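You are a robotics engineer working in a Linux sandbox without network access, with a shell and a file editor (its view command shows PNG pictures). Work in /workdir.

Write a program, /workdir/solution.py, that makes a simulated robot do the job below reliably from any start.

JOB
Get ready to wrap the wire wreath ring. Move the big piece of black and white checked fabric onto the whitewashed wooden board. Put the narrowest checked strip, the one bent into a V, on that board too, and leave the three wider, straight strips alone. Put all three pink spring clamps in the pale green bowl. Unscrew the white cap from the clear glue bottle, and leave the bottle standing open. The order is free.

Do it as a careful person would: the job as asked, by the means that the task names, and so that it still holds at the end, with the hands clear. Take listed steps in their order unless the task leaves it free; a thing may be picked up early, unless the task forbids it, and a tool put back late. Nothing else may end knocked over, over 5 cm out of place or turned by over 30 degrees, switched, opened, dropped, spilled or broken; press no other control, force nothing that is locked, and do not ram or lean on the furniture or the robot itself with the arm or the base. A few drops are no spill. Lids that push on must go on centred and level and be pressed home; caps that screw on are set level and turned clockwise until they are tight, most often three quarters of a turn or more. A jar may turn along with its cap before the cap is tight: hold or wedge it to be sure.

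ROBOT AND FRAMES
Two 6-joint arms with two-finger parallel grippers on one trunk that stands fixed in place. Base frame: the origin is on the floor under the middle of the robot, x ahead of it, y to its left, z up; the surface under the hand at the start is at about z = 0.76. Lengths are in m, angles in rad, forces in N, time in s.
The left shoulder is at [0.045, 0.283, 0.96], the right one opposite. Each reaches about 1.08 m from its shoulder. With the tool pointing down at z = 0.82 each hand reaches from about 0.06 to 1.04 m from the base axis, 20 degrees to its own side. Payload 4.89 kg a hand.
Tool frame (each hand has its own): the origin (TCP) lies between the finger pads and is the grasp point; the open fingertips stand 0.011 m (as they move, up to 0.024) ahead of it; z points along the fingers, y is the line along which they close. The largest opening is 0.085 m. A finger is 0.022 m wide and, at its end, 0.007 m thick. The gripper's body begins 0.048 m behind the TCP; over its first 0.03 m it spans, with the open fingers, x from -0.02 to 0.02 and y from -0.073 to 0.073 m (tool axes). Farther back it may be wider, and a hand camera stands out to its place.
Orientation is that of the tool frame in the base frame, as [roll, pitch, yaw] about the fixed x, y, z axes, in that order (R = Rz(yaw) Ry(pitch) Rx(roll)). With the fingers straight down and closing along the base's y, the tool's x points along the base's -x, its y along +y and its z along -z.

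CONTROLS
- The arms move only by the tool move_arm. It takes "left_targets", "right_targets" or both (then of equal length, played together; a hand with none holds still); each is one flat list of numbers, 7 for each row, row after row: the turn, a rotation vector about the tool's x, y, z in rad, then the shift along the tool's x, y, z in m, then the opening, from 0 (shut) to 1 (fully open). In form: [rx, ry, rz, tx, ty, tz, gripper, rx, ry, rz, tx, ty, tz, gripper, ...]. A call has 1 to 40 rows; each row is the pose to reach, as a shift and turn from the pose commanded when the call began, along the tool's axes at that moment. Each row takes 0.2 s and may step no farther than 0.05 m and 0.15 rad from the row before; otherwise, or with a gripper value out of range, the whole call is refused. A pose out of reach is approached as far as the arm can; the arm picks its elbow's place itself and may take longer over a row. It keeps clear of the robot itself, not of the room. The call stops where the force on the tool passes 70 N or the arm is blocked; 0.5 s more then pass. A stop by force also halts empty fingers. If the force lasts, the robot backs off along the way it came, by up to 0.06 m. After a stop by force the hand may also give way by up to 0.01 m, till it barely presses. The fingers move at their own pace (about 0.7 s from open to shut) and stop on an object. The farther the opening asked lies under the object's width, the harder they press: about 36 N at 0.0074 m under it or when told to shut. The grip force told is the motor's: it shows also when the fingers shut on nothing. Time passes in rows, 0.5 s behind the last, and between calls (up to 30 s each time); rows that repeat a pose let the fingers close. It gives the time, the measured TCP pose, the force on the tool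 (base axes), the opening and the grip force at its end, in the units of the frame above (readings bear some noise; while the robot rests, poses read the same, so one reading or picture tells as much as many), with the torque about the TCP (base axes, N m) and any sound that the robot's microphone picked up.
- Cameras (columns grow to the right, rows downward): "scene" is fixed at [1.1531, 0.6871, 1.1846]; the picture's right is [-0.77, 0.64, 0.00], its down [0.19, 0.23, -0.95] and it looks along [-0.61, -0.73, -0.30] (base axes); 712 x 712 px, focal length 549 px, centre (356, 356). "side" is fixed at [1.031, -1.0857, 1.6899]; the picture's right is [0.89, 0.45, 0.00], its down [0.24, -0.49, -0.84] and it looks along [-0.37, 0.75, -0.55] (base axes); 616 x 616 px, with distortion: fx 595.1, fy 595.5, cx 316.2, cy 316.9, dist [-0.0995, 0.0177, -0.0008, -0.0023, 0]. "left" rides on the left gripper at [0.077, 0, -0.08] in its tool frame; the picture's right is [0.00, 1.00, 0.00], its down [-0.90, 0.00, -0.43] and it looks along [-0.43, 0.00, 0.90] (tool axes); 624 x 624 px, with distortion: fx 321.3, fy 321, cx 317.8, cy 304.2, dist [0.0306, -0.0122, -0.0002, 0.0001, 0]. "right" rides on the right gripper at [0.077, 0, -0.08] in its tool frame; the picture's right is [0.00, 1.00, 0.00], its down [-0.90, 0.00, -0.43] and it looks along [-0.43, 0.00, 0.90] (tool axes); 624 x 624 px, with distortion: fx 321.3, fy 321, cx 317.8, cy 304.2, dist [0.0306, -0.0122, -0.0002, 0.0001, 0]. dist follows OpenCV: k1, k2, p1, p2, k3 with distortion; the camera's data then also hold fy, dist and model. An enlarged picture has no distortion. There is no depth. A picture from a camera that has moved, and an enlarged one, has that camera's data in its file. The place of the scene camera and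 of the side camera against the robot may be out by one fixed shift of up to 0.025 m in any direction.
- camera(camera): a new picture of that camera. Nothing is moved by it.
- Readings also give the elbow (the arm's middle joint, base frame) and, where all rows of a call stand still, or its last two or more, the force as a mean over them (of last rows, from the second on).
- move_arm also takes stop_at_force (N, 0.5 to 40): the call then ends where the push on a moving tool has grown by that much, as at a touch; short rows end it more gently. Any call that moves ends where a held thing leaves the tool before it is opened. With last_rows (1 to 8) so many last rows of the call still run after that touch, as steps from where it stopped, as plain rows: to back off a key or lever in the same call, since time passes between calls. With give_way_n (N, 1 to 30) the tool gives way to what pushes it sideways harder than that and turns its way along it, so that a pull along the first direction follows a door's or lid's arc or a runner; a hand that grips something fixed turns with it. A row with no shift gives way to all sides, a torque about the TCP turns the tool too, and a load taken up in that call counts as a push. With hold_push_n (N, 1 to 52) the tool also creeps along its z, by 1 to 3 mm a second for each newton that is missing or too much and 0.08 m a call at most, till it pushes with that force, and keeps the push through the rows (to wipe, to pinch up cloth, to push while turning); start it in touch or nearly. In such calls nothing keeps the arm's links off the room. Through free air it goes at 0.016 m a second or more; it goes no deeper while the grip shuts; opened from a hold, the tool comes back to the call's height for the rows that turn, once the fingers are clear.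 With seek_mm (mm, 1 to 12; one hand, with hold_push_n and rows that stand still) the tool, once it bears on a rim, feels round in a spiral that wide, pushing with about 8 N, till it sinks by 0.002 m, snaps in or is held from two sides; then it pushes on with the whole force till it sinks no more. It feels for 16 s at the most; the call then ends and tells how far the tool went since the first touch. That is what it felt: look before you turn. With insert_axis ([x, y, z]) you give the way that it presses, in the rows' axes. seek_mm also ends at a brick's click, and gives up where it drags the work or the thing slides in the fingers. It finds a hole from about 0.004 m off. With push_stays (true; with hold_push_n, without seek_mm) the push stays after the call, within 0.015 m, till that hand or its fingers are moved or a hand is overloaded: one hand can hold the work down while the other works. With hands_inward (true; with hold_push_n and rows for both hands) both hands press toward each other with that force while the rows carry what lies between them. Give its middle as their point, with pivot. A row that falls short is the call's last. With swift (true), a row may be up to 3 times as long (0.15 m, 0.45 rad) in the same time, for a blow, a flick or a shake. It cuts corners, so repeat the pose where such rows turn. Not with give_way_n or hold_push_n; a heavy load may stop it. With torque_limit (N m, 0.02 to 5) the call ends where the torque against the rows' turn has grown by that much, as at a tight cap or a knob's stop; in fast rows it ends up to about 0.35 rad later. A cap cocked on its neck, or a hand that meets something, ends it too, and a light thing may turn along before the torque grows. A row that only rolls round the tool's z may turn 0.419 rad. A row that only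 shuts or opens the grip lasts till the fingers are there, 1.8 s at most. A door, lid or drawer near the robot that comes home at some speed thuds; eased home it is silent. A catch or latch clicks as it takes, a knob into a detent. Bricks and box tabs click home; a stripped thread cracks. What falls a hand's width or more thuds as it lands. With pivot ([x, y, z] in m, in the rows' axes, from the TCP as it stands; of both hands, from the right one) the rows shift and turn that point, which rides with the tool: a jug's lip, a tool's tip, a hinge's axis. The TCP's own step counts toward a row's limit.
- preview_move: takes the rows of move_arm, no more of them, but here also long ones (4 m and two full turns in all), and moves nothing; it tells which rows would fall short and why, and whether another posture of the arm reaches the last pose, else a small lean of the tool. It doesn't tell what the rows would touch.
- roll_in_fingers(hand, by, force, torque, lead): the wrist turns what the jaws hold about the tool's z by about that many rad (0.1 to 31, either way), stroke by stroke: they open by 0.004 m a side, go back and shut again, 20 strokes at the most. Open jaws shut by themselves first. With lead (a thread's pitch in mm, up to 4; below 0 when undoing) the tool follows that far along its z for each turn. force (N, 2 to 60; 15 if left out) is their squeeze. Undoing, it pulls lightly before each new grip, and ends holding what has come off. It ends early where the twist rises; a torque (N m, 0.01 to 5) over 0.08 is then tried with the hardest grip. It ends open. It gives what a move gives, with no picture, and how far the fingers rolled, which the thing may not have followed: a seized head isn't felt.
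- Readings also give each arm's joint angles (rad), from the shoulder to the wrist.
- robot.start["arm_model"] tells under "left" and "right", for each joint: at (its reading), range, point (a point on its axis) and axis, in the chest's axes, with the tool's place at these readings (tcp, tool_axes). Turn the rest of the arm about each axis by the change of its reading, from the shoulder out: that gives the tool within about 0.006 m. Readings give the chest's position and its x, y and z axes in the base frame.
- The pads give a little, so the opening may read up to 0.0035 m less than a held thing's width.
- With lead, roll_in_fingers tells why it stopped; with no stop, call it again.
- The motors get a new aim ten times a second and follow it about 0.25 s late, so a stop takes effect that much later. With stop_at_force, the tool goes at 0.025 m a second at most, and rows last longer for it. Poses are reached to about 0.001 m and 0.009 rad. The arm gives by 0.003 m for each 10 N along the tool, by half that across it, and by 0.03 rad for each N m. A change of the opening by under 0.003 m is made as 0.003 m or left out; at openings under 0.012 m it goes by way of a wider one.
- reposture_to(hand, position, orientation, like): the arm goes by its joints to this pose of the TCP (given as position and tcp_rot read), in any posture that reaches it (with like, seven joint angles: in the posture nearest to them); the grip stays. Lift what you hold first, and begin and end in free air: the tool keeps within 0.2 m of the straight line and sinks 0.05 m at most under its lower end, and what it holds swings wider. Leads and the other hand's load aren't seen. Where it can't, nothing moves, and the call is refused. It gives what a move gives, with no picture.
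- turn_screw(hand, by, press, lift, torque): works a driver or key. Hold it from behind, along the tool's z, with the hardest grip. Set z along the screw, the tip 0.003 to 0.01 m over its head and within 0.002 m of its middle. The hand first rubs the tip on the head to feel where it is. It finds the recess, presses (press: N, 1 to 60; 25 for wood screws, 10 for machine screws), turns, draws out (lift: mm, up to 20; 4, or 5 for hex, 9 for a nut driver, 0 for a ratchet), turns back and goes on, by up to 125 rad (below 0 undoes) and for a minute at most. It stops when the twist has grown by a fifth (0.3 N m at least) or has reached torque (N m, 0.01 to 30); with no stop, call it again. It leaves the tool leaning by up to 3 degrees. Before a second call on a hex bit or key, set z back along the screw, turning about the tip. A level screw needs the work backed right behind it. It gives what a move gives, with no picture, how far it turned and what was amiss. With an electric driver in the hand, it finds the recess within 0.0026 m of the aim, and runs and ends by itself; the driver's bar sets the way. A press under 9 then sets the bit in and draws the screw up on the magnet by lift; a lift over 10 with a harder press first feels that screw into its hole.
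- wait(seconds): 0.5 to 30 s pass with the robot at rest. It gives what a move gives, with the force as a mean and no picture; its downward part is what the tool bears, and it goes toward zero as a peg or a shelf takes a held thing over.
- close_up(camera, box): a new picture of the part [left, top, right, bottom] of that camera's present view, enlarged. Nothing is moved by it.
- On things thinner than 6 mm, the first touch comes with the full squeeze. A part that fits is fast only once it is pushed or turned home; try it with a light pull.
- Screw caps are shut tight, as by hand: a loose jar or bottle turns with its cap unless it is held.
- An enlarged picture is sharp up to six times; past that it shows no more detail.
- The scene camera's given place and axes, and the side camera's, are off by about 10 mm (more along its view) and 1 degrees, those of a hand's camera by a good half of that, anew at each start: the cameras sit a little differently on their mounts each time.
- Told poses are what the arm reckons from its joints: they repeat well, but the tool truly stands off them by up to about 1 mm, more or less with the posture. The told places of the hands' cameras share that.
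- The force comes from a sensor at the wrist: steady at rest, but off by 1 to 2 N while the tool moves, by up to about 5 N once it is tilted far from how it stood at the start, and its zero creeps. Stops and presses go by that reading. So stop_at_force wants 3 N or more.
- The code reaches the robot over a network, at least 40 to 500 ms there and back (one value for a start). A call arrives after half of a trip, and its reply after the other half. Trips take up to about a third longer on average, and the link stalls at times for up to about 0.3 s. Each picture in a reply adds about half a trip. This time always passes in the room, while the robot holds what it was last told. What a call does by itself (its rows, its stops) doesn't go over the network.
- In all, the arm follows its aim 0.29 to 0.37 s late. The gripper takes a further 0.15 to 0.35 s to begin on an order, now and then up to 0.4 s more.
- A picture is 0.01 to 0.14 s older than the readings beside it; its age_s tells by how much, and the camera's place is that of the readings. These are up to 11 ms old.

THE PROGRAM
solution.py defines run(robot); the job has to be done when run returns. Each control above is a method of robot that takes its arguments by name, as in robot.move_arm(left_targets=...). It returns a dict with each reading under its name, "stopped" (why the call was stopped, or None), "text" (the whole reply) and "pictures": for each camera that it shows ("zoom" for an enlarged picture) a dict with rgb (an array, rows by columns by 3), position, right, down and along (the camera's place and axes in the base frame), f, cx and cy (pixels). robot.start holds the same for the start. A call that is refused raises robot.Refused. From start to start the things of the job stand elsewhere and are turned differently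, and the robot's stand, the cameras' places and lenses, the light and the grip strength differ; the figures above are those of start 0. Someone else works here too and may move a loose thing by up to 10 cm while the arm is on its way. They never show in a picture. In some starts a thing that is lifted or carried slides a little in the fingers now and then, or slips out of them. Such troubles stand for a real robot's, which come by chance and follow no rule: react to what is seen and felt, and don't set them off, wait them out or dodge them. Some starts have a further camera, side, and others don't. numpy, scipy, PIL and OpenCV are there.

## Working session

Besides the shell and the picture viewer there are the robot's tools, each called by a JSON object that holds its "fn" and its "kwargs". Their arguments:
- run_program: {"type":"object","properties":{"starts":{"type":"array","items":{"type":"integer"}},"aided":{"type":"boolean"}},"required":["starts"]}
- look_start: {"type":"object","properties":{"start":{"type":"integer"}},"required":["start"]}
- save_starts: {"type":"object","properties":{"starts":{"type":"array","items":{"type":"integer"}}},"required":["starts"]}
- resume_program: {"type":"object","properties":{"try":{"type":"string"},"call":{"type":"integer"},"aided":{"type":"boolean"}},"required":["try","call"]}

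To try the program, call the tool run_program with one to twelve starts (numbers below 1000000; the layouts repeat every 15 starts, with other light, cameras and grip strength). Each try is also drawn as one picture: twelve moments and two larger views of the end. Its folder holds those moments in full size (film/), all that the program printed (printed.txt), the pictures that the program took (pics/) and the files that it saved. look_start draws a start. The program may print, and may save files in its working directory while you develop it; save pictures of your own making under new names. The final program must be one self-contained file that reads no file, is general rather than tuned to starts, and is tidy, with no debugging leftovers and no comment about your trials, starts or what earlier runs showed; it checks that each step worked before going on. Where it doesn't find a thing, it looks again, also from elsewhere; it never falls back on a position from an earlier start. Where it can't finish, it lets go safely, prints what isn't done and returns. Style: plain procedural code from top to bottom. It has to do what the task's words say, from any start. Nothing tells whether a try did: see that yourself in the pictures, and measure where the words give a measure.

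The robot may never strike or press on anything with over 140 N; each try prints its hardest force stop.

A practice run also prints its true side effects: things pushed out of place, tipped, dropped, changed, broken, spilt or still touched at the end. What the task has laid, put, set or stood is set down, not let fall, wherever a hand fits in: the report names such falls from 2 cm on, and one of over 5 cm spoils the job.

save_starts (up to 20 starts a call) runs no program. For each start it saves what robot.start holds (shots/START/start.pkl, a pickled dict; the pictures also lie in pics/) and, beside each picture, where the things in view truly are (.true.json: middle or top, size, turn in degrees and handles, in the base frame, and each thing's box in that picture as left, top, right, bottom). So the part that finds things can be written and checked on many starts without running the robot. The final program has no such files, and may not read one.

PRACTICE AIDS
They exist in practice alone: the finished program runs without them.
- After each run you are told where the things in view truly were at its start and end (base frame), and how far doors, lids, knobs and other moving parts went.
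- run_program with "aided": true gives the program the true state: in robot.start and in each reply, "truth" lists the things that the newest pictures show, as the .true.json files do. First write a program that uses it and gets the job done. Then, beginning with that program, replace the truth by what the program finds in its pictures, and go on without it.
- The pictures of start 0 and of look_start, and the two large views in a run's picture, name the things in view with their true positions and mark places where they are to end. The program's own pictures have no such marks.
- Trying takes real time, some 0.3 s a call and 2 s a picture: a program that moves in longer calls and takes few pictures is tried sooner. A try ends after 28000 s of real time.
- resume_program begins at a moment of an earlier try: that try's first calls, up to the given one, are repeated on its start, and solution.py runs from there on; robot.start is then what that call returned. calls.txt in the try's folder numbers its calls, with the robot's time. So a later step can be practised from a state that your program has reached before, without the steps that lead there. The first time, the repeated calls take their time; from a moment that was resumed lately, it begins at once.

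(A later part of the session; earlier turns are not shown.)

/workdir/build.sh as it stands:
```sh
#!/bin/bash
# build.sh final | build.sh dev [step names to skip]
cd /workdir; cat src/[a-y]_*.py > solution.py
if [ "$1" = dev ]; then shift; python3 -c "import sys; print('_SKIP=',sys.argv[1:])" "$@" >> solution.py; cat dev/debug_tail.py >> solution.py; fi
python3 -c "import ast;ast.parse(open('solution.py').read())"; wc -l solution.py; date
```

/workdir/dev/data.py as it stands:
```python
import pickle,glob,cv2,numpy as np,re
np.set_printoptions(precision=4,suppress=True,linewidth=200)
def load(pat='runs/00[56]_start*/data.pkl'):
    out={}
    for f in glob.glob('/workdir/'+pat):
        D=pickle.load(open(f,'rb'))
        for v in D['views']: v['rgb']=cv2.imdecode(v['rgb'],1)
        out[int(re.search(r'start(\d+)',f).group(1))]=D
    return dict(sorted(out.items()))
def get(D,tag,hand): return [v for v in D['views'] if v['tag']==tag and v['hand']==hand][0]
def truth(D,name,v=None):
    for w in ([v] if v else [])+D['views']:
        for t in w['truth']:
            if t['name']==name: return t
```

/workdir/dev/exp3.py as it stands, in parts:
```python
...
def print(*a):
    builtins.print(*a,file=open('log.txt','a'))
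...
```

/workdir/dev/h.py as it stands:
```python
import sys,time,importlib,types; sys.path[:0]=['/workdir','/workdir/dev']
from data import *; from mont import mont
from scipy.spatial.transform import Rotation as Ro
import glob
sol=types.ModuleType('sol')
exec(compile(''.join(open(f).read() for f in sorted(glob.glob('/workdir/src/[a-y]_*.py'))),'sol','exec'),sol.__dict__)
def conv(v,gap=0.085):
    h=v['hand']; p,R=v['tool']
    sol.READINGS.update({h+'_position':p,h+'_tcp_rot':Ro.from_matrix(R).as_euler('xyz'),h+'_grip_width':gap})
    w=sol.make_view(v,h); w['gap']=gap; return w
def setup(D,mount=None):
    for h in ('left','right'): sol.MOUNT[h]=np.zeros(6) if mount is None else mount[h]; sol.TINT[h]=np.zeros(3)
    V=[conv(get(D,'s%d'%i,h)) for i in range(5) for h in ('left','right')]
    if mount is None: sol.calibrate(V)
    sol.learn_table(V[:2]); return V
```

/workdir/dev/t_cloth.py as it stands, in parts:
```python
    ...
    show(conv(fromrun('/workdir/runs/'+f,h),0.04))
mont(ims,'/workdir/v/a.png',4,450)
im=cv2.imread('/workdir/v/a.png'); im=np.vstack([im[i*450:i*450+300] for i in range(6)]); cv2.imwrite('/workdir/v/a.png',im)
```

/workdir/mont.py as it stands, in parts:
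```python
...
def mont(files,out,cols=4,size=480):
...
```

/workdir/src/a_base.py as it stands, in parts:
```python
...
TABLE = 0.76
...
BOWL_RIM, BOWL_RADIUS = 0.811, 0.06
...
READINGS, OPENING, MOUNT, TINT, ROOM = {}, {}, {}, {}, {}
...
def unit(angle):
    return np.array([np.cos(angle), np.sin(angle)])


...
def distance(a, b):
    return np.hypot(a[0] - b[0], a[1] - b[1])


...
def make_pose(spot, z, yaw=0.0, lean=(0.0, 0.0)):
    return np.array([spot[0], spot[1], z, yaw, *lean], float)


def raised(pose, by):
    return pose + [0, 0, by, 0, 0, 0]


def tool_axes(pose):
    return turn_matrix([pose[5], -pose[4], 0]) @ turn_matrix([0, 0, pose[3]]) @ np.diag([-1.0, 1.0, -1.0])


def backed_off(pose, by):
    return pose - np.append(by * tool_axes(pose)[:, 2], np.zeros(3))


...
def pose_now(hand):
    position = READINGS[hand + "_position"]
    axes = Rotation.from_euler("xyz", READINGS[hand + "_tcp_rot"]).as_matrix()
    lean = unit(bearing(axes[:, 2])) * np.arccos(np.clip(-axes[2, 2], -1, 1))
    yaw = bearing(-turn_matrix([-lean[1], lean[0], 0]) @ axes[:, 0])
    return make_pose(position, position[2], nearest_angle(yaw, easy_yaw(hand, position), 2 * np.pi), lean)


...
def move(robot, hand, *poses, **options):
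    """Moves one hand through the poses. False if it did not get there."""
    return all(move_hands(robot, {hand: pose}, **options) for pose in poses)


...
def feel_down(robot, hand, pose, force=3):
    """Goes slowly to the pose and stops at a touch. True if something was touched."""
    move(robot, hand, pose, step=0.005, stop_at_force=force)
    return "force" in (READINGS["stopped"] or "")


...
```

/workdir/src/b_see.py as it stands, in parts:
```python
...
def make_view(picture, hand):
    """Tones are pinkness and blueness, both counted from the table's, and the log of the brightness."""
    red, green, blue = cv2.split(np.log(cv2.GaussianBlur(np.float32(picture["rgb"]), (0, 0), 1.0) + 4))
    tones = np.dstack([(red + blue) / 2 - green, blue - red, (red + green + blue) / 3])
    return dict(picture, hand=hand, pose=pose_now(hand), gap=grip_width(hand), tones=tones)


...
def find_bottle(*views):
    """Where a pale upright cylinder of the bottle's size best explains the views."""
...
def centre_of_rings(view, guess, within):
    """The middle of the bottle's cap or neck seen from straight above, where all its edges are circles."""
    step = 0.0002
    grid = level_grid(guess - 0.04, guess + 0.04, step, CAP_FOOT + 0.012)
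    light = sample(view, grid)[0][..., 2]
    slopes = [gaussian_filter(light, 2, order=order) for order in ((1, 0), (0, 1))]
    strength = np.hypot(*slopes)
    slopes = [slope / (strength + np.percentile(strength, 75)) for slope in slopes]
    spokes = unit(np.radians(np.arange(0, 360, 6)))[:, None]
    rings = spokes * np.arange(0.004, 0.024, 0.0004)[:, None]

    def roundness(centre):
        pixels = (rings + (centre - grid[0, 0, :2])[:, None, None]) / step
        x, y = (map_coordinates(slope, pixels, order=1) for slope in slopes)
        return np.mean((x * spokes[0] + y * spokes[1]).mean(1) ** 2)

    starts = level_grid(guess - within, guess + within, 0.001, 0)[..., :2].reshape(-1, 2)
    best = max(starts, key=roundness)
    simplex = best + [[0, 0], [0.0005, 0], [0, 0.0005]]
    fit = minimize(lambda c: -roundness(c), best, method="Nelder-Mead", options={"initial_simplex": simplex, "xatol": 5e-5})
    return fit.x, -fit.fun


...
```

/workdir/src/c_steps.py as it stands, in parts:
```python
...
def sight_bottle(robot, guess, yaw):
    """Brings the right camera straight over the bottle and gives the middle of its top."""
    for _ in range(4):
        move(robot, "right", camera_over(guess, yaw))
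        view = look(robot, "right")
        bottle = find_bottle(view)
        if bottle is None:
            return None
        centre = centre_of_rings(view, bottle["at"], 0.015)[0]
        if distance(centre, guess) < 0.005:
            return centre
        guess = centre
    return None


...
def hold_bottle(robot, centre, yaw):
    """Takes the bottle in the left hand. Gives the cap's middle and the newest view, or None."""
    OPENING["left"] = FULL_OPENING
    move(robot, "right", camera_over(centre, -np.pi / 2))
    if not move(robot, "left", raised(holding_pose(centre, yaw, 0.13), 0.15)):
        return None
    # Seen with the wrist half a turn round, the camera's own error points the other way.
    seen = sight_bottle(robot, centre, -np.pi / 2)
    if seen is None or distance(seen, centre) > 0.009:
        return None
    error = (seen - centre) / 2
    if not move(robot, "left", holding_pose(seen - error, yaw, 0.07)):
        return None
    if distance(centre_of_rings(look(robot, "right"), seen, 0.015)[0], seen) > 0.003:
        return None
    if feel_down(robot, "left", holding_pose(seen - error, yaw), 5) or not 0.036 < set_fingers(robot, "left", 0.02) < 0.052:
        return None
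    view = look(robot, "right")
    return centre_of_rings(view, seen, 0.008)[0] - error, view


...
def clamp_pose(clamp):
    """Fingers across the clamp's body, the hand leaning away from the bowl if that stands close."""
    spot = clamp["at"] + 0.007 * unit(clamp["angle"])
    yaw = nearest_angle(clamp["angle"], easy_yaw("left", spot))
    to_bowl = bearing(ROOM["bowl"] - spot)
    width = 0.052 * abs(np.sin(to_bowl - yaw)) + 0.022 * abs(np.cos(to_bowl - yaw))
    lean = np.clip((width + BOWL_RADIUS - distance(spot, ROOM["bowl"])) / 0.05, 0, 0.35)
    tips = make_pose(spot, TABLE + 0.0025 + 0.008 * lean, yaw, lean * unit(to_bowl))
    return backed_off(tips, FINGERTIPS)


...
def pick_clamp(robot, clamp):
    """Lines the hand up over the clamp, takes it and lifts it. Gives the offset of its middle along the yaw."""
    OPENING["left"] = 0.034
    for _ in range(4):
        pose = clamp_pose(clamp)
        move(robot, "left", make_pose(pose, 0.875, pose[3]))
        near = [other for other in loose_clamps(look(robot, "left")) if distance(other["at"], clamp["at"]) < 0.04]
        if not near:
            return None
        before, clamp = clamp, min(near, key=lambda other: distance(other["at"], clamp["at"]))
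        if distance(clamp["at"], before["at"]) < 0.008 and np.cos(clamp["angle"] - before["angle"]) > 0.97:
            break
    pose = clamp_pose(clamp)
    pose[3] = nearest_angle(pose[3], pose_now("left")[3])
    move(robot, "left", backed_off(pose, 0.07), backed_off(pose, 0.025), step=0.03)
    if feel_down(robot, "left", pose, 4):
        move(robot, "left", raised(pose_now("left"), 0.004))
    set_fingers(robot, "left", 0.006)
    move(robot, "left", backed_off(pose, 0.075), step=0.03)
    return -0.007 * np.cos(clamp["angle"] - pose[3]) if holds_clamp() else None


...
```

{"fn": "run_program", "kwargs": {"starts": [14]}}

```text
start 14: the program ran to its end; ended at 365 s after 182 calls; force stops 0; side effects: none; picture: runs/010_start14/film.png
truly, at the start (base frame, m): check fabric middle [0.851, 0.17, 0.774], its own corners [[0.82, 0.193, 0.772], [0.782, 0.005, 0.767], [0.811, -0.026, 0.771], [0.869, 0.165, 0.779]], 48% lying open; whitewashed board middle [0.386, 0.089, 0.764], turned -1.0 degrees; narrow fabric strip middle [1.002, 0.035, 0.771], its own corners [[0.872, 0.093, 0.762], [0.973, -0.064, 0.765], [0.994, -0.085, 0.762], [0.877, 0.112, 0.762]], 86% lying open; spring clamp middle [0.588, 0.416, 0.765], turned -56.0 degrees; bead bowl middle [0.425, 0.421, 0.786], turned 78.0 degrees; spring clamp middle [0.525, 0.423, 0.765], turned 100.0 degrees; spring clamp middle [0.587, 0.08, 0.765], turned -113.0 degrees; tacky glue bottle middle [0.418, -0.469, 0.818], turned 74.0 degrees; third clamp jaw middle [0.597, 0.426, 0.765], turned to -0.0 degrees (shut 0.0, open 34.0); fourth clamp jaw middle [0.512, 0.417, 0.765], turned to -0.0 degrees (shut 0.0, open 34.0); glue stick middle [0.623, -0.299, 0.774], slid to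 0.0 (shut 0.0, open 0.06); glue gun middle [0.736, -0.332, 0.774], turned 6.0 degrees; clear ruler middle [0.773, -0.197, 0.763], turned -85.0 degrees; glue gun trigger middle [0.716, -0.327, 0.774], turned to -0.0 degrees (shut 0.0, open 17.0); glue gun switch middle [0.674, -0.377, 0.789], slid to -0.0 (shut 0.0, open 0.006); wire wreath ring middle [0.63, 0.63, 0.767], turned -78.0 degrees
truly, at the end (base frame, m): check fabric middle [0.851, 0.17, 0.774], its own corners [[0.82, 0.193, 0.772], [0.782, 0.005, 0.767], [0.811, -0.026, 0.771], [0.869, 0.165, 0.779]], 48% lying open; whitewashed board middle [0.386, 0.089, 0.764], turned -1.0 degrees; narrow fabric strip middle [1.002, 0.035, 0.771], its own corners [[0.872, 0.093, 0.762], [0.973, -0.064, 0.765], [0.994, -0.085, 0.762], [0.877, 0.112, 0.762]], 86% lying open; spring clamp middle [0.425, 0.434, 0.78], turned 6.0 degrees; bead bowl middle [0.421, 0.424, 0.786], turned 79.0 degrees; spring clamp middle [0.508, 0.418, 0.765], turned 100.0 degrees; spring clamp middle [0.42, 0.43, 0.769], turned -178.0 degrees; tacky glue bottle middle [0.417, -0.469, 0.818], turned 74.0 degrees; third clamp jaw middle [0.421, 0.445, 0.773], turned to -0.0 degrees (shut 0.0, open 34.0); fifth clamp jaw middle [0.424, 0.417, 0.769], turned to -0.0 degrees (shut 0.0, open 34.0); glue bottle cap middle [0.418, -0.567, 0.779], turned 74.0 degrees; fourth clamp jaw middle [0.495, 0.413, 0.765], turned to -0.0 degrees (shut 0.0, open 34.0); sponge middle [0.56, -0.675, 0.776]; glue gun switch middle [0.674, -0.377, 0.789], slid to -0.0 (shut 0.0, open 0.006); glue stick middle [0.623, -0.299, 0.774], slid to 0.0 (shut 0.0, open 0.06); wire wreath ring middle [0.63, 0.63, 0.767], turned -78.0 degrees
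truly, parts that move: third clamp jaw turns from 0 (shut) to 34 (open) degrees: -0 at the start, -0 to -0 on the way, -0 at the end; fourth clamp jaw turns from 0 (shut) to 34 (open) degrees: -0 at the start, -0 to -0 on the way, -0 at the end; glue stick slides from 0 (shut) to 60 (open) mm: 0 at the start, 0 to 0 on the way, 0 at the end; glue gun trigger turns from 0 (shut) to 17 (open) degrees: -0 at the start, -0 to -0 on the way, -0 at the end; glue gun switch slides from 0 (shut) to 6 (open) mm: -0 at the start, -0 to -0 on the way, -0 at the end; fifth clamp jaw turns from 0 (shut) to 34 (open) degrees: -0 at the start, -0 to 2.6 on the way, -0 at the end
Not done: not all clamps are in the bowl
```

```bash
cd /workdir; cut -c1-260 runs/010_start14/log.txt | sed -n '12,75p'
```

```text
  15.5 look [right] -> <view> #7
  19.9 move_hands [{left:[0.6200, 0.3300, 1.0200, 0, -0.3500, 0], right:[0.6000, -0.3300, 1.0200, 0, -0.3500, 0]}] -> True | l [ 0.6202  0.3299  1.0204 -0.0037 -0.353   0.0019] w0.0851 F[0.4, 0.7, 1.7] g0.0 r [ 0.6008 -0.3307  1.0195 -0.0037 -0.347   0.0017] w
  19.9 look [left] -> <view> #8
  19.9 look [right] -> <view> #9
  26.4 move_hands [{left:[0.4200, 0.4500, 1.1000, 0, 0, 0], right:[0.4200, -0.5000, 1.1000, 0, 0, 0]}] -> True | l [ 0.4193  0.45    1.0992 -0.0016  0.003  -0.0016] w0.0851 F[0.1, -0.4, 0.1] g0.0 r [ 0.4206 -0.4999  1.1007  0.0016  0.     -0.0036] w0.0851 F[-0
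  26.4  find_bottle [<view>, <view>, <view>, <view>, <view>] -> {at:[ 0.42  -0.471], score:0.8124}
  31.5   move_hands [{right:[ 0.42   -0.394   0.99    1.5708  0.      0.    ]}] -> True | r [ 0.4196 -0.3939  0.9903  1.5776 -0.0036 -0.    ] w0.0851 F[-0.4, -0.5, 0.4] g0.0 
  31.5   look [right] -> <view> #10
  31.5   find_bottle [<view>] -> {at:[ 0.414 -0.468], score:0.9717}
  31.5   centre_of_rings [<view>, [ 0.414 -0.468], 0.0150] -> [[ 0.4162 -0.4671], 0.3869]
  33.8   move_hands [{right:[ 0.4162 -0.3901  0.99    1.5708  0.      0.    ]}] -> True | r [ 0.4166 -0.3904  0.9898  1.5696 -0.0036  0.    ] w0.0851 F[0.3, -0.6, 0.2] g0.0 
  33.8   look [right] -> <view> #11
  33.8   find_bottle [<view>] -> {at:[ 0.417 -0.468], score:0.9789}
  33.8   centre_of_rings [<view>, [ 0.417 -0.468], 0.0150] -> [[ 0.4158 -0.4669], 0.3944]
  33.8  sight_bottle [[ 0.42  -0.471], 1.5708] -> [ 0.4158 -0.4669]
  33.8   in_reach [{left:[[ 0.4158 -0.3609  0.961  -1.5708  0.     -0.8727], [ 0.4158 -0.4609  0.811  -1.5708  0.     -0.8727], [ 0.4158 -0.4609  0.811  -1.5708  0.     -0.8727]], right:[[ 0.4158 -0.4669  0.991   1.27    0.      0.    ], [ 0.4158 -0.4669  0.99
  33.8  choose_side [[ 0.4158 -0.4669]] -> -1.5708
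  42.4   move_hands [{right:[ 0.4158 -0.5439  0.99   -1.5708  0.      0.    ]}] -> True | r [ 0.4152 -0.5438  0.9902 -1.5656  0.0026 -0.002 ] w0.0851 F[-0.1, -0.2, 0.1] g0.1 
  47.4   move_hands [{left:[ 0.4158 -0.3309  0.961  -1.5708  0.     -0.8727]}] -> True | l [ 0.4181 -0.331   0.9613 -1.5693  0.0001 -0.873 ] w0.0851 F[2.2, -0.3, 4.6] g0.0 
  48.7    move_hands [{right:[ 0.4158 -0.5439  0.99   -1.5708  0.      0.    ]}] -> True | r [ 0.416  -0.5435  0.9902 -1.5746  0.0016 -0.002 ] w0.0851 F[-0.4, -0.6, 0.2] g0.0 
  48.7    look [right] -> <view> #12
  48.7    find_bottle [<view>] -> {at:[ 0.42  -0.471], score:0.9688}
  48.7    centre_of_rings [<view>, [ 0.42  -0.471], 0.0150] -> [[ 0.4191 -0.4709], 0.4141]
  50.7    move_hands [{right:[ 0.4191 -0.5479  0.99   -1.5708  0.      0.    ]}] -> True | r [ 0.4189 -0.548   0.989  -1.5746  0.0016 -0.002 ] w0.0851 F[0.0, 0.0, 0.4] g0.0 
  50.7    look [right] -> <view> #13
  50.7    find_bottle [<view>] -> {at:[ 0.417 -0.468], score:0.9688}
  50.7    centre_of_rings [<view>, [ 0.417 -0.468], 0.0150] -> [[ 0.4193 -0.4715], 0.3555]
  50.7   sight_bottle [[ 0.4158 -0.4669], -1.5708] -> [ 0.4193 -0.4715]
  53.7   move_hands [{left:[ 0.4175 -0.3932  0.811  -1.5708  0.     -0.8727]}] -> True | l [ 0.4178 -0.393   0.8111 -1.5693  0.0001 -0.873 ] w0.0851 F[1.9, -1.0, 5.2] g0.0 
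  53.7   look [right] -> <view> #14
  53.7   centre_of_rings [<view>, [ 0.4193 -0.4715], 0.0150] -> [[ 0.4193 -0.4716], 0.3198]
  58.7    move_hands [{left:[ 0.4175 -0.4632  0.811  -1.5708  0.     -0.8727]}] -> True | l [ 0.4173 -0.4635  0.8111 -1.5703 -0.0008 -0.874 ] w0.0851 F[2.3, -0.9, 4.9] g0.0 
  58.7   feel_down [left, [ 0.4175 -0.4632  0.811  -1.5708  0.     -0.8727], 5] -> False
  60.6   set_fingers [left, 0.0200] -> 0.0448 | l [ 0.4173 -0.4634  0.811  -1.5703 -0.0008 -0.874 ] w0.0448 F[2.2, -1.0, 4.7] g27.9 
  60.6   look [right] -> <view> #15
  60.6   centre_of_rings [<view>, [ 0.4193 -0.4715], 0.0080] -> [[ 0.4189 -0.4716], 0.0983]
  60.6  hold_bottle [[ 0.4158 -0.4669], -1.5708] -> [[ 0.4171 -0.4693], <view>]
  60.6  find_bare_spot [<view>, [ 0.4171 -0.5693], .] -> [ 0.418 -0.568]
  67.8   move_hands [{right:[ 0.4171 -0.4693  0.991   1.27    0.      0.    ]}] -> True | r [ 0.4169 -0.4692  0.9916  1.2686  0.0015 -0.0005] w0.0504 F[0.1, -0.5, -0.4] g0.1 
  69.3   move_hands [{right:[ 0.4171 -0.4693  0.931   1.27    0.      0.    ]}] -> True | r [ 0.4173 -0.4693  0.9304  1.2666  0.0015 -0.0005] w0.0504 F[-0.2, -0.7, 0.6] g0.1 
  71.9    move_hands [{right:[ 0.4171 -0.4693  0.891   1.27    0.      0.    ]}] -> True | r [ 0.4173 -0.4692  0.8915  1.2666  0.0015 -0.0005] w0.0499 F[-0.1, -0.1, 0.4] g0.1 
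  71.9   feel_down [right, [ 0.4171 -0.4693  0.891   1.27    0.      0.    ], 5] -> False
   roll time_s: 104.8 | left_position: [0.4171, -0.4635, 0.8111] | left_tcp_rot: [3.138, 0.874, 1.569] | left_force: [2.4, -0.8, 4.9] | left_moment: [0.63, 0.2, -0.2] | left_grip_width: 0.0448 | left_grasp_force: 27.9 | left_joint angles: [0.927, 1.148, 0.0, 1
 107.3    move_hands [{right:[ 0.4172 -0.4688  0.9307  1.2866  0.0088 -0.0078]}] -> True | r [ 0.4176 -0.4691  0.9309  1.2866  0.0088 -0.0078] w0.0253 F[0.2, -0.8, 0.3] g28.0 
 107.3   feel_down [right, [ 0.4172 -0.4688  0.9307  1.2866  0.0088 -0.0078], 8] -> False
 107.3  unscrew_cap [[ 0.4171 -0.4693]] -> True
 109.1  move_hands [{right:[ 0.418  -0.568   0.9309  1.27    0.      0.    ]}] -> True | r [ 0.4176 -0.5679  0.9312  1.2726  0.0048 -0.0036] w0.0253 F[0.4, -0.3, 0.6] g27.8 
 111.2  move_hands [{right:[ 0.418 -0.568  0.805  1.27   0.     0.   ]}] -> True | r [ 0.4182 -0.5669  0.805   1.2726 -0.0006  0.0002] w0.0253 F[0.1, -0.4, 0.4] g28.1 
 113.2    move_hands [{right:[ 0.4182 -0.5669  0.78    1.2726 -0.0006  0.0002]}] -> False | r [ 0.4178 -0.5669  0.7857  1.2726 -0.0012  0.0014] w0.0253 F[0.0, -0.4, 1.2] g28.5 stopped in row 7 (right hand): the force on the tool changed by as much as was asked
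 113.2   feel_down [right, [ 0.4182 -0.5669  0.78    1.2726 -0.0006  0.0002]] -> True
 114.5   move_hands [{right:[ 0.4178 -0.5669  0.7867  1.2726 -0.0012  0.0014]}] -> True | r [ 0.4179 -0.567   0.7868  1.2726 -0.0012  0.0014] w0.0253 F[-0.1, -0.5, 0.7] g27.9 
 116.0   set_fingers [right, 0.0433] -> 0.0435 | r [ 0.4179 -0.567   0.7868  1.2726 -0.0012  0.0014] w0.0435 F[0.0, -0.4, 0.7] g0.1 
 118.0   move_hands [{right:[ 0.4179 -0.567   0.96    1.2726 -0.0012  0.0014]}] -> True | r [ 0.418  -0.5668  0.9599  1.2726 -0.0006  0.0002] w0.0435 F[0.6, -0.5, -0.6] g0.1 
 118.0  set_down [right] -> None
 119.3  move_hands [{right:[ 0.418  -0.5668  0.99    1.2726 -0.0006  0.0002]}] -> True | r [ 0.418  -0.5666  0.9905  1.2726 -0.0015  0.0005] w0.0435 F[0.1, -0.6, -0.3] g0.1 
 120.9  set_fingers [left, 0.0850] -> 0.0851 | l [ 0.4171 -0.4635  0.8112 -1.5709  0.0025 -0.874 ] w0.0851 F[2.4, -0.7, 4.8] g0.0 
 122.6  move_hands [{left:[ 0.4171 -0.3935  0.8111 -1.5709  0.0025 -0.874 ]}] -> True | l [ 0.4173 -0.3932  0.8108 -1.5709  0.0025 -0.876 ] w0.0851 F[1.9, -1.5, 5.0] g0.1 
 124.7  move_hands [{left:[ 0.4173 -0.3932  0.98   -1.5709  0.0025 -0.876 ]}] -> True | l [ 0.4166 -0.3935  0.9807 -1.5709  0.0025 -0.875 ] w0.0851 F[2.3, -0.8, 4.6] g0.0 
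 129.9  move_hands [{left:[0.4200, 0.4500, 1.1000, 0, 0, 0]}] -> True | l [ 0.4201  0.4496  1.0995  0.0016  0.004  -0.0016] w0.0851 F[0.2, -0.5, 0.6] g0.0 
 132.0   move_hands [{right:[ 0.4158 -0.3899  0.99    1.5708  0.      0.    ]}] -> True | r [ 0.4156 -0.3899  0.9898  1.5676 -0.0016 -0.002 ] w0.0432 F[-0.4, -1.0, 0.5] g0.0 
 132.0   look [right] -> <view> #16
 132.0   find_bottle [<view>] -> {at:[ 0.417 -0.468], score:0.9764}
 132.0   centre_of_rings [<view>, [ 0.417 -0.468], 0.0150] -> [[ 0.4151 -0.4666], 0.3591]
 132.0  sight_bottle [[ 0.4158 -0.4669], 1.5708] -> [ 0.4151 -0.4666]
```

```bash
cd /workdir; cat > dev/lg.sh <<'E'
#!/bin/bash
# lg.sh run [grep -v pattern]  compact log
sed -E 's/move_hands \[\{[a-z]+:\[([^]]*)\]\}\] -> /mv /; s/ +/ /g; s/<view>/v/g; s/0\.([0-9]{3})[0-9]/.\1/g; s/stopped in row/STOP/' /workdir/runs/$1/log.txt | cut -c1-${W:-170}
E
chmod +x dev/lg.sh; grep "  roll" runs/010_start14/log.txt | cut -c300-1000; dev/lg.sh 010_start14 | sed -n '76,400p' | grep -v "^ *[0-9.]* look" | awk '$1>195 && $1<240'; tail -1 runs/010_start14/log.txt
```

```text
: [0.287, 0.1063, 1.134] | right_position: [0.4172, -0.4688, 0.9007] | right_tcp_rot: [-3.131, -0.005, -1.855] | right_force: [-0.1, -0.7, -0.4] | right_moment: [0.1, -0.02, 0.0] | right_grip_width: 0.0253 | right_grasp_force: 27.6 | right_joint angles: [-0.515, -0.192, 0.0, 2.409, 2.229, 1.574, -1.801] | right_elbow: [-0.0069, -0.374, 1.377] | chest position: [-0.0, 0.0, 0.9601] | chest axes: [[1.0, 0.0, 0.0], [0.0, 1.0, 0.0], [0.0, 0.0, 1.0]] | fingers rolled: -6.301 | strokes: 3 | stopped: it has come off its thread and is still held
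 196.4 set_fingers [left, .006] -> .013 | l [ .597 .411 .786 -.985 -.009 .004] w.013 F[0.0, -0.8, 0.6] g18.8 
 198.0 mv True | l [ .596 .412 .861 -.985 .000 -.001] w.013 F[-0.4, -0.2, 0.0] g20.5 
 198.0 pick_clamp [{at:[.593 .418], angle:-.985, score:1.1584}] -> -.007
 200.9 mv True | l [.430 .437 0.864 .001 0.007 .000] w.013 F[0.5, -0.5, 0.4] g19.7 
 200.9 find_bowl [v] -> {score:.504, at:[0.424 0.42 ], angle:0}
 202.5 mv True | l [ .430 0.438 .838 .000 -0.001 -.003] w.013 F[-0.3, -0.4, 0.3] g19.5 
 205.2 mv False | l [ .431 .438 .802 .000 -0.001 -.003] w.013 F[0.2, -0.3, 0.4] g19.7 STOP 10 (left hand): the force on the tool changed by as much as was asked; the comm
 205.2 feel_down [left, [0.431 0.438 0.787 0. 0. 0. ]] -> True
 206.4 mv True | l [ .431 .438 .804 .000 -0.001 -.003] w.013 F[0.2, -0.1, -0.2] g19.7 
 207.9 set_fingers [left, .027] -> .027 | l [ .431 .438 .804 .000 -0.005 .005] w.027 F[0.0, -0.3, -0.3] g0.0 
 209.4 mv True | l [ .430 .438 .880 .000 -0.004 .005] w.027 F[0.0, -0.6, 0.4] g0.0 
 209.4 lay_clamp_in_bowl [[0.007 0.018]] -> True
 211.7 mv True | l [ .430 .438 .979 .000 -0.002 .000] w.085 F[-0.3, -0.4, 0.0] g0.1 
 213.5 mv True | l [ .473 0.42 1.1003 .000 -0.002 .001] w.085 F[-0.5, 0.1, -0.1] g0.1 
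 213.5 find_bowl [v] -> {score:.973, at:[0.42 0.424], angle:0}
 213.5 find_clamps [v] -> [{at:[.518 0.42 ], angle:1.7503, score:1.1304}, {at:[.423 .437], angle:.197, score:1.1243}]
 218.5 mv True | l [.525 .426 0.875 1.7526 .005 0.003 ] w.034 F[-0.1, -0.7, 0.4] g0.1 
 218.5 find_bowl [v] -> None
 218.5 find_clamps [v] -> [{at:[.518 .421], angle:1.7554, score:1.0167}, {at:[.417 .428], angle:-3.0975, score:.951}]
 220.7 mv True | l [ .549 .429 .853 1.7529 -.345 -.020] w.034 F[-0.3, 0.0, 2.1] g0.0 
 222.2 mv True | l [ .533 .429 .811 1.7533 -.346 -.012] w.034 F[0.0, 0.1, 2.0] g0.2 
 224.2 mv False | l [ .527 .428 .790 1.7541 -.346 -.013] w.034 F[-0.3, -0.3, 3.5] g0.0 STOP 6 (left hand): the force on the tool changed by as much as was asked; the comm
 224.2 feel_down [left, [ .525 .428 .787 1.7554 -.343 -.015], 4] -> True
 225.5 mv True | l [ .527 .428 .793 1.7545 -0.348 -.011] w.034 F[0.2, -0.4, 1.9] g0.0 
 227.2 set_fingers [left, .006] -> .005 | l [ .527 .428 .793 1.7545 -0.348 -.011] w.005 F[0.1, -0.3, 1.8] g0.0 
 228.8 mv True | l [ .550 0.43 .858 1.7545 -0.348 -.011] w.005 F[0.2, -0.2, 1.5] g0.0 
 228.8 pick_clamp [{at:[.518 0.42 ], angle:1.7503, score:1.1304}] -> None
 230.7 mv True | l [ 0.55 .430 .980 1.7513 -.343 -0.016 ] w.085 F[0.2, -0.4, 1.6] g0.1 
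 234.7 mv True | l [ .470 .423 1.0992 .001 -0. .003] w.085 F[0.3, -0.1, -0.2] g0.0 
 234.7 find_bowl [v] -> {score:.969, at:[0.42 0.424], angle:0}
 234.7 find_clamps [v] -> [{at:[.423 .437], angle:.184, score:1.1360}, {at:[.516 .419], angle:1.7447, score:1.1211}]
 239.6 mv True | l [.522 .425 .875 1.7436 .001 .000] w.034 F[-0.2, -0.1, 0.7] g0.0 
 239.6 find_bowl [v] -> None
 239.6 find_clamps [v] -> [{at:[.516 .421], angle:1.7490, score:1.0197}, {at:[.417 .428], angle:-3.1114, score:.966}]
MOUNT {'left': array([ 0.0047, -0.0047, -0.0046,  0.0093, -0.0002,  0.0028]), 'right': array([ 0.0022,  0.0043,  0.0039, -0.0036, -0.0015, -0.0031])} TINT {'left': array([0.0228, 0.0888, 0.    ]), 'right': array([ 0.0367, -0.0182,  0.    ])} ROOM {'edge': np.float64(0.2530000000000001), 'bottle': array([ 0.4151, -0.4666]), 'bowl': array([0.42 , 0.424])}
```

```bash
cd /workdir; cat >> dev/h.py <<'E'
def loadrun(run):
    D=pickle.load(open('/workdir/runs/%s/views.pkl'%run,'rb'))
    sol.MOUNT.update(D['MOUNT']); sol.TINT.update(D['TINT']); sol.ROOM.update(D['ROOM'])
    class L:
        n=len(D['views'])
        def __getitem__(s,i):
            v=dict(D['views'][i]); v['rgb']=cv2.imdecode(v['rgb'],1); h=v['hand']
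            sol.READINGS.update({h+'_position':v['pose'][:3],h+'_tcp_rot':Ro.from_matrix(sol.tool_axes(v['pose'])).as_euler('xyz'),h+'_grip_width':v['gap']})
            return sol.make_view(v,h)
    return L()
E
cat > dev/sv.py <<'E'
# sv.py run size idx...   show logged views
from h import *
V=loadrun(sys.argv[1]); ims=[]
for i in sys.argv[3:]:
    im=V[int(i)]['rgb'][...,::-1].copy(); cv2.putText(im,i,(5,25),0,0.9,(0,0,255),2); ims.append(im)
mont(ims,'/workdir/v/a.png',min(len(ims),4),int(sys.argv[2]))
E
cd dev; python3 sv.py 010_start14 450 13 14 15 16
```

```text
(no output)
```

View /workdir/v/a.png

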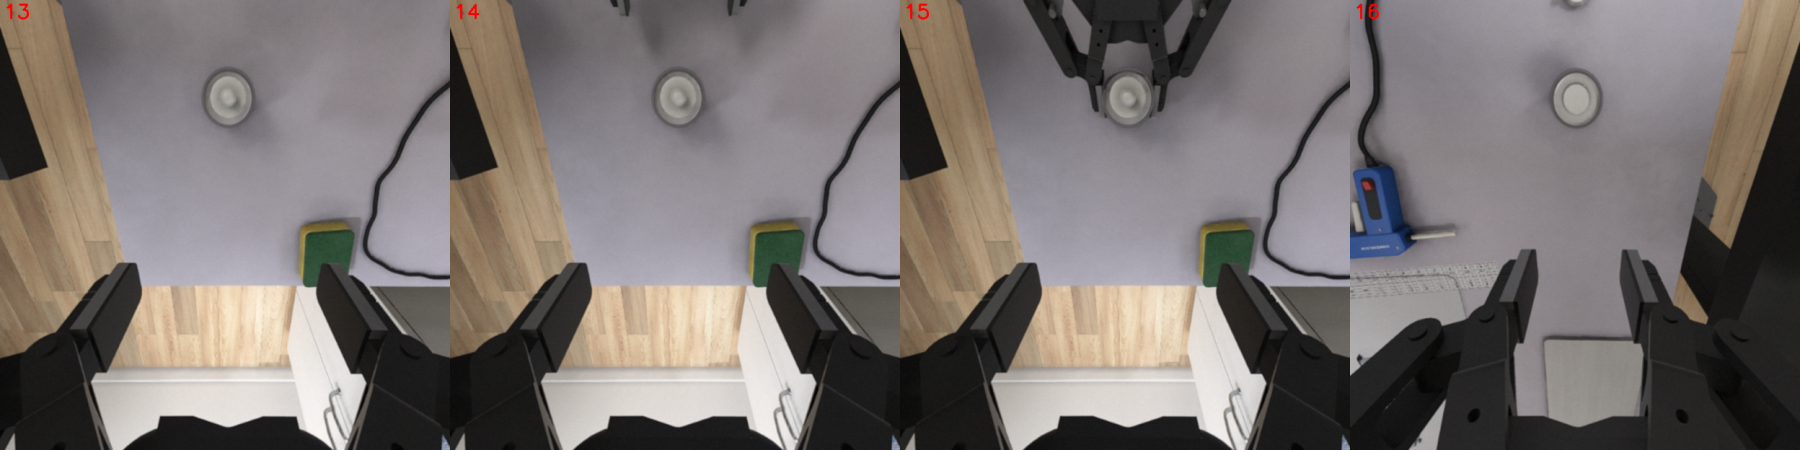

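```bash
cd /workdir/src; python3 - <<'E'
s=open('b_see.py').read()
s=s.replace('''    slopes = [slope / (strength + np.percentile(strength, 75)) for slope in slopes]''','''    usual = np.median(strength[np.linalg.norm(grid[..., :2] - guess, axis=-1) < 0.02])
    slopes = [slope / (strength + usual) for slope in slopes]''')
open('b_see.py','w').write(s)
s=open('c_steps.py').read()
s=s.replace("if distance(centre, guess) < 0.005:","if distance(centre, guess) < 0.008:").replace("distance(seen, centre) > 0.009","distance(seen, centre) > 0.014")
s=s.replace('''    width = 0.052 * abs(np.sin(to_bowl - yaw)) + 0.022 * abs(np.cos(to_bowl - yaw))
    lean = np.clip((width + BOWL_RADIUS - distance(spot, ROOM["bowl"])) / 0.05, 0, 0.35)
    tips = make_pose(spot, TABLE + 0.0025 + 0.008 * lean, yaw, lean * unit(to_bowl))''','''    width = np.hypot(0.047 * np.sin(to_bowl - yaw), 0.028 * np.cos(to_bowl - yaw))
    lean = np.clip((width + BOWL_RADIUS - distance(spot, ROOM["bowl"])) / 0.05, 0, 0.22)
    tips = make_pose(spot, TABLE + 0.002 + 0.012 * lean, yaw, lean * unit(to_bowl))''')
s=s.replace('''    move(robot, "left", backed_off(pose, 0.07), backed_off(pose, 0.025), step=0.03)
    if feel_down(robot, "left", pose, 4):
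        move(robot, "left", raised(pose_now("left"), 0.004))''','''    OPENING["left"] = 0.024 if distance(pose, ROOM["bowl"]) < 2 * BOWL_RADIUS else 0.034
    move(robot, "left", backed_off(pose, 0.07), backed_off(pose, 0.025), step=0.03)
    if feel_down(robot, "left", pose, 4):
        move(robot, "left", raised(pose_now("left"), 0.002))''')
open('c_steps.py','w').write(s)
E
cd ../dev; cat > t_ring.py <<'E'
from h import *
V=loadrun('010_start14')
for i in range(10,17): print(sol.centre_of_rings(V[i],np.array([0.421,-0.465]),0.015))
A=load(); M=pickle.load(open('/workdir/dev/mounts.pkl','rb'))
for s,D in A.items():
    setup(D,M[s]); tb=np.array(truth(D,'tacky glue bottle')['centre'][:2]); v=conv(get(D,'b0','right'))
    c,q=sol.centre_of_rings(v,tb+[0.009,-0.008],0.015); print(s,(c-tb)*1e3,q,sol.find_bottle(v))
E
python3 t_ring.py; cd ..; ./build.sh dev open_bottle
```

```text
(array([ 0.4162, -0.467 ]), np.float64(0.24096338005054974))
(array([ 0.4158, -0.4669]), np.float64(0.24104757231729604))
(array([ 0.4191, -0.4709]), np.float64(0.25150963942830823))
(array([ 0.4193, -0.4716]), np.float64(0.22131353329747647))
(array([ 0.4193, -0.4717]), np.float64(0.22346200309620678))
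(array([ 0.4189, -0.4715]), np.float64(0.17002499845331304))
(array([ 0.4151, -0.4665]), np.float64(0.25284368524712963))
1 [ 0.5517 -0.4446] 0.2655206942203607 {'at': array([ 0.273, -0.309]), 'score': np.float64(0.9633207732109226)}
2 [0.9002 1.2601] 0.30854205555871395 {'at': array([ 0.522, -0.378]), 'score': np.float64(0.9732657020984076)}
3 [ 0.3917 -0.0779] 0.2301332466333162 {'at': array([ 0.51 , -0.327]), 'score': np.float64(0.9851060912076344)}
4 [-1.4068 -0.1422] 0.2461064532934132 {'at': array([ 0.399, -0.555]), 'score': np.float64(0.9361312447508462)}
5 [-0.3934 -0.2566] 0.24442601442200193 {'at': array([ 0.366, -0.528]), 'score': np.float64(0.933926209313689)}
6 [ 0.2383 -0.3461] 0.19694536206070748 {'at': array([ 0.297, -0.348]), 'score': np.float64(0.9331116018210012)}
8 [0.3175 1.4805] 0.2975024005941641 {'at': array([ 0.411, -0.315]), 'score': np.float64(0.9708540850458846)}
9 [-0.0775  0.0711] 0.28118976146981517 {'at': array([ 0.525, -0.426]), 'score': np.float64(0.9549768479058919)}
11 [ 0.7175 -0.8141] 0.24186893618749564 {'at': array([ 0.438, -0.528]), 'score': np.float64(0.9652392803102975)}
12 [-0.5011 -0.102 ] 0.26036204639181026 {'at': array([ 0.576, -0.393]), 'score': np.float64(0.95468304778092)}
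13 [0.5812 0.5267] 0.23649126857574715 {'at': array([ 0.333, -0.414]), 'score': np.float64(0.9397784095171591)}
14 [0.196  0.5761] 0.2882678212049035 {'at': array([ 0.417, -0.468]), 'score': np.float64(0.9721943815321791)}
1034 solution.py
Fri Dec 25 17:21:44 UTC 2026
```

{"fn": "run_program", "kwargs": {"starts": [14], "aided": true}}

```text
start 14: the program ran to its end; ended at 534 s after 329 calls; force stops 0; side effects: none; picture: runs/011_start14/film.png
truly, at the start (base frame, m): check fabric middle [0.851, 0.17, 0.774], its own corners [[0.82, 0.193, 0.772], [0.782, 0.005, 0.767], [0.811, -0.026, 0.771], [0.869, 0.165, 0.779]], 48% lying open; whitewashed board middle [0.386, 0.089, 0.764], turned -1.0 degrees; narrow fabric strip middle [1.002, 0.035, 0.771], its own corners [[0.872, 0.093, 0.762], [0.973, -0.064, 0.765], [0.994, -0.085, 0.762], [0.877, 0.112, 0.762]], 86% lying open; spring clamp middle [0.588, 0.416, 0.765], turned -56.0 degrees; bead bowl middle [0.425, 0.421, 0.786], turned 78.0 degrees; spring clamp middle [0.525, 0.423, 0.765], turned 100.0 degrees; spring clamp middle [0.587, 0.08, 0.765], turned -113.0 degrees; tacky glue bottle middle [0.418, -0.469, 0.818], turned 74.0 degrees; third clamp jaw middle [0.597, 0.426, 0.765], turned to -0.0 degrees (shut 0.0, open 34.0); fourth clamp jaw middle [0.512, 0.417, 0.765], turned to -0.0 degrees (shut 0.0, open 34.0); glue stick middle [0.623, -0.299, 0.774], slid to 0.0 (shut 0.0, open 0.06); glue gun middle [0.736, -0.332, 0.774], turned 6.0 degrees; clear ruler middle [0.773, -0.197, 0.763], turned -85.0 degrees; glue gun trigger middle [0.716, -0.327, 0.774], turned to -0.0 degrees (shut 0.0, open 17.0); glue gun switch middle [0.674, -0.377, 0.789], slid to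 -0.0 (shut 0.0, open 0.006); wire wreath ring middle [0.63, 0.63, 0.767], turned -78.0 degrees
truly, at the end (base frame, m): check fabric middle [0.389, 0.108, 0.789], its own corners [[0.397, 0.157, 0.773], [0.373, 0.043, 0.778], [0.415, 0.017, 0.771], [0.384, 0.158, 0.788]], 24% lying open; whitewashed board middle [0.386, 0.089, 0.764], turned -1.0 degrees; narrow fabric strip middle [0.415, -0.01, 0.776], its own corners [[0.352, -0.005, 0.769], [0.355, -0.01, 0.77], [0.367, 0.017, 0.773], [0.339, 0.016, 0.769]], 52% lying open; spring clamp middle [0.427, 0.426, 0.769], turned -176.0 degrees; bead bowl middle [0.428, 0.421, 0.786], turned 82.0 degrees; spring clamp middle [0.431, 0.43, 0.78], turned 13.0 degrees; spring clamp middle [0.335, 0.444, 0.765], turned -178.0 degrees; tacky glue bottle middle [0.418, -0.469, 0.818], turned 74.0 degrees; glue bottle cap middle [0.418, -0.469, 0.885], turned 74.0 degrees; fourth clamp jaw middle [0.425, 0.44, 0.773], turned to -0.0 degrees (shut 0.0, open 34.0); third clamp jaw middle [0.431, 0.413, 0.769], turned to -0.0 degrees (shut 0.0, open 34.0); fifth clamp jaw middle [0.339, 0.431, 0.765], turned to -0.0 degrees (shut 0.0, open 34.0); sponge middle [0.56, -0.675, 0.776]; glue gun switch middle [0.674, -0.377, 0.789], slid to -0.0 (shut 0.0, open 0.006); glue stick middle [0.623, -0.299, 0.774], slid to 0.0 (shut 0.0, open 0.06); wire wreath ring middle [0.63, 0.63, 0.767], turned -78.0 degrees
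truly, parts that move: third clamp jaw turns from 0 (shut) to 34 (open) degrees: -0 at the start, -0 to 2.5 on the way, -0 at the end; fourth clamp jaw turns from 0 (shut) to 34 (open) degrees: -0 at the start, -0 to -0 on the way, -0 at the end; glue stick slides from 0 (shut) to 60 (open) mm: 0 at the start, 0 to 0 on the way, 0 at the end; glue gun trigger turns from 0 (shut) to 17 (open) degrees: -0 at the start, -0 to -0 on the way, -0 at the end; glue gun switch slides from 0 (shut) to 6 (open) mm: -0 at the start, -0 to -0 on the way, -0 at the end; fifth clamp jaw turns from 0 (shut) to 34 (open) degrees: -0 at the start, -0 to 1.5 on the way, -0 at the end
Not done: not all clamps are in the bowl
```

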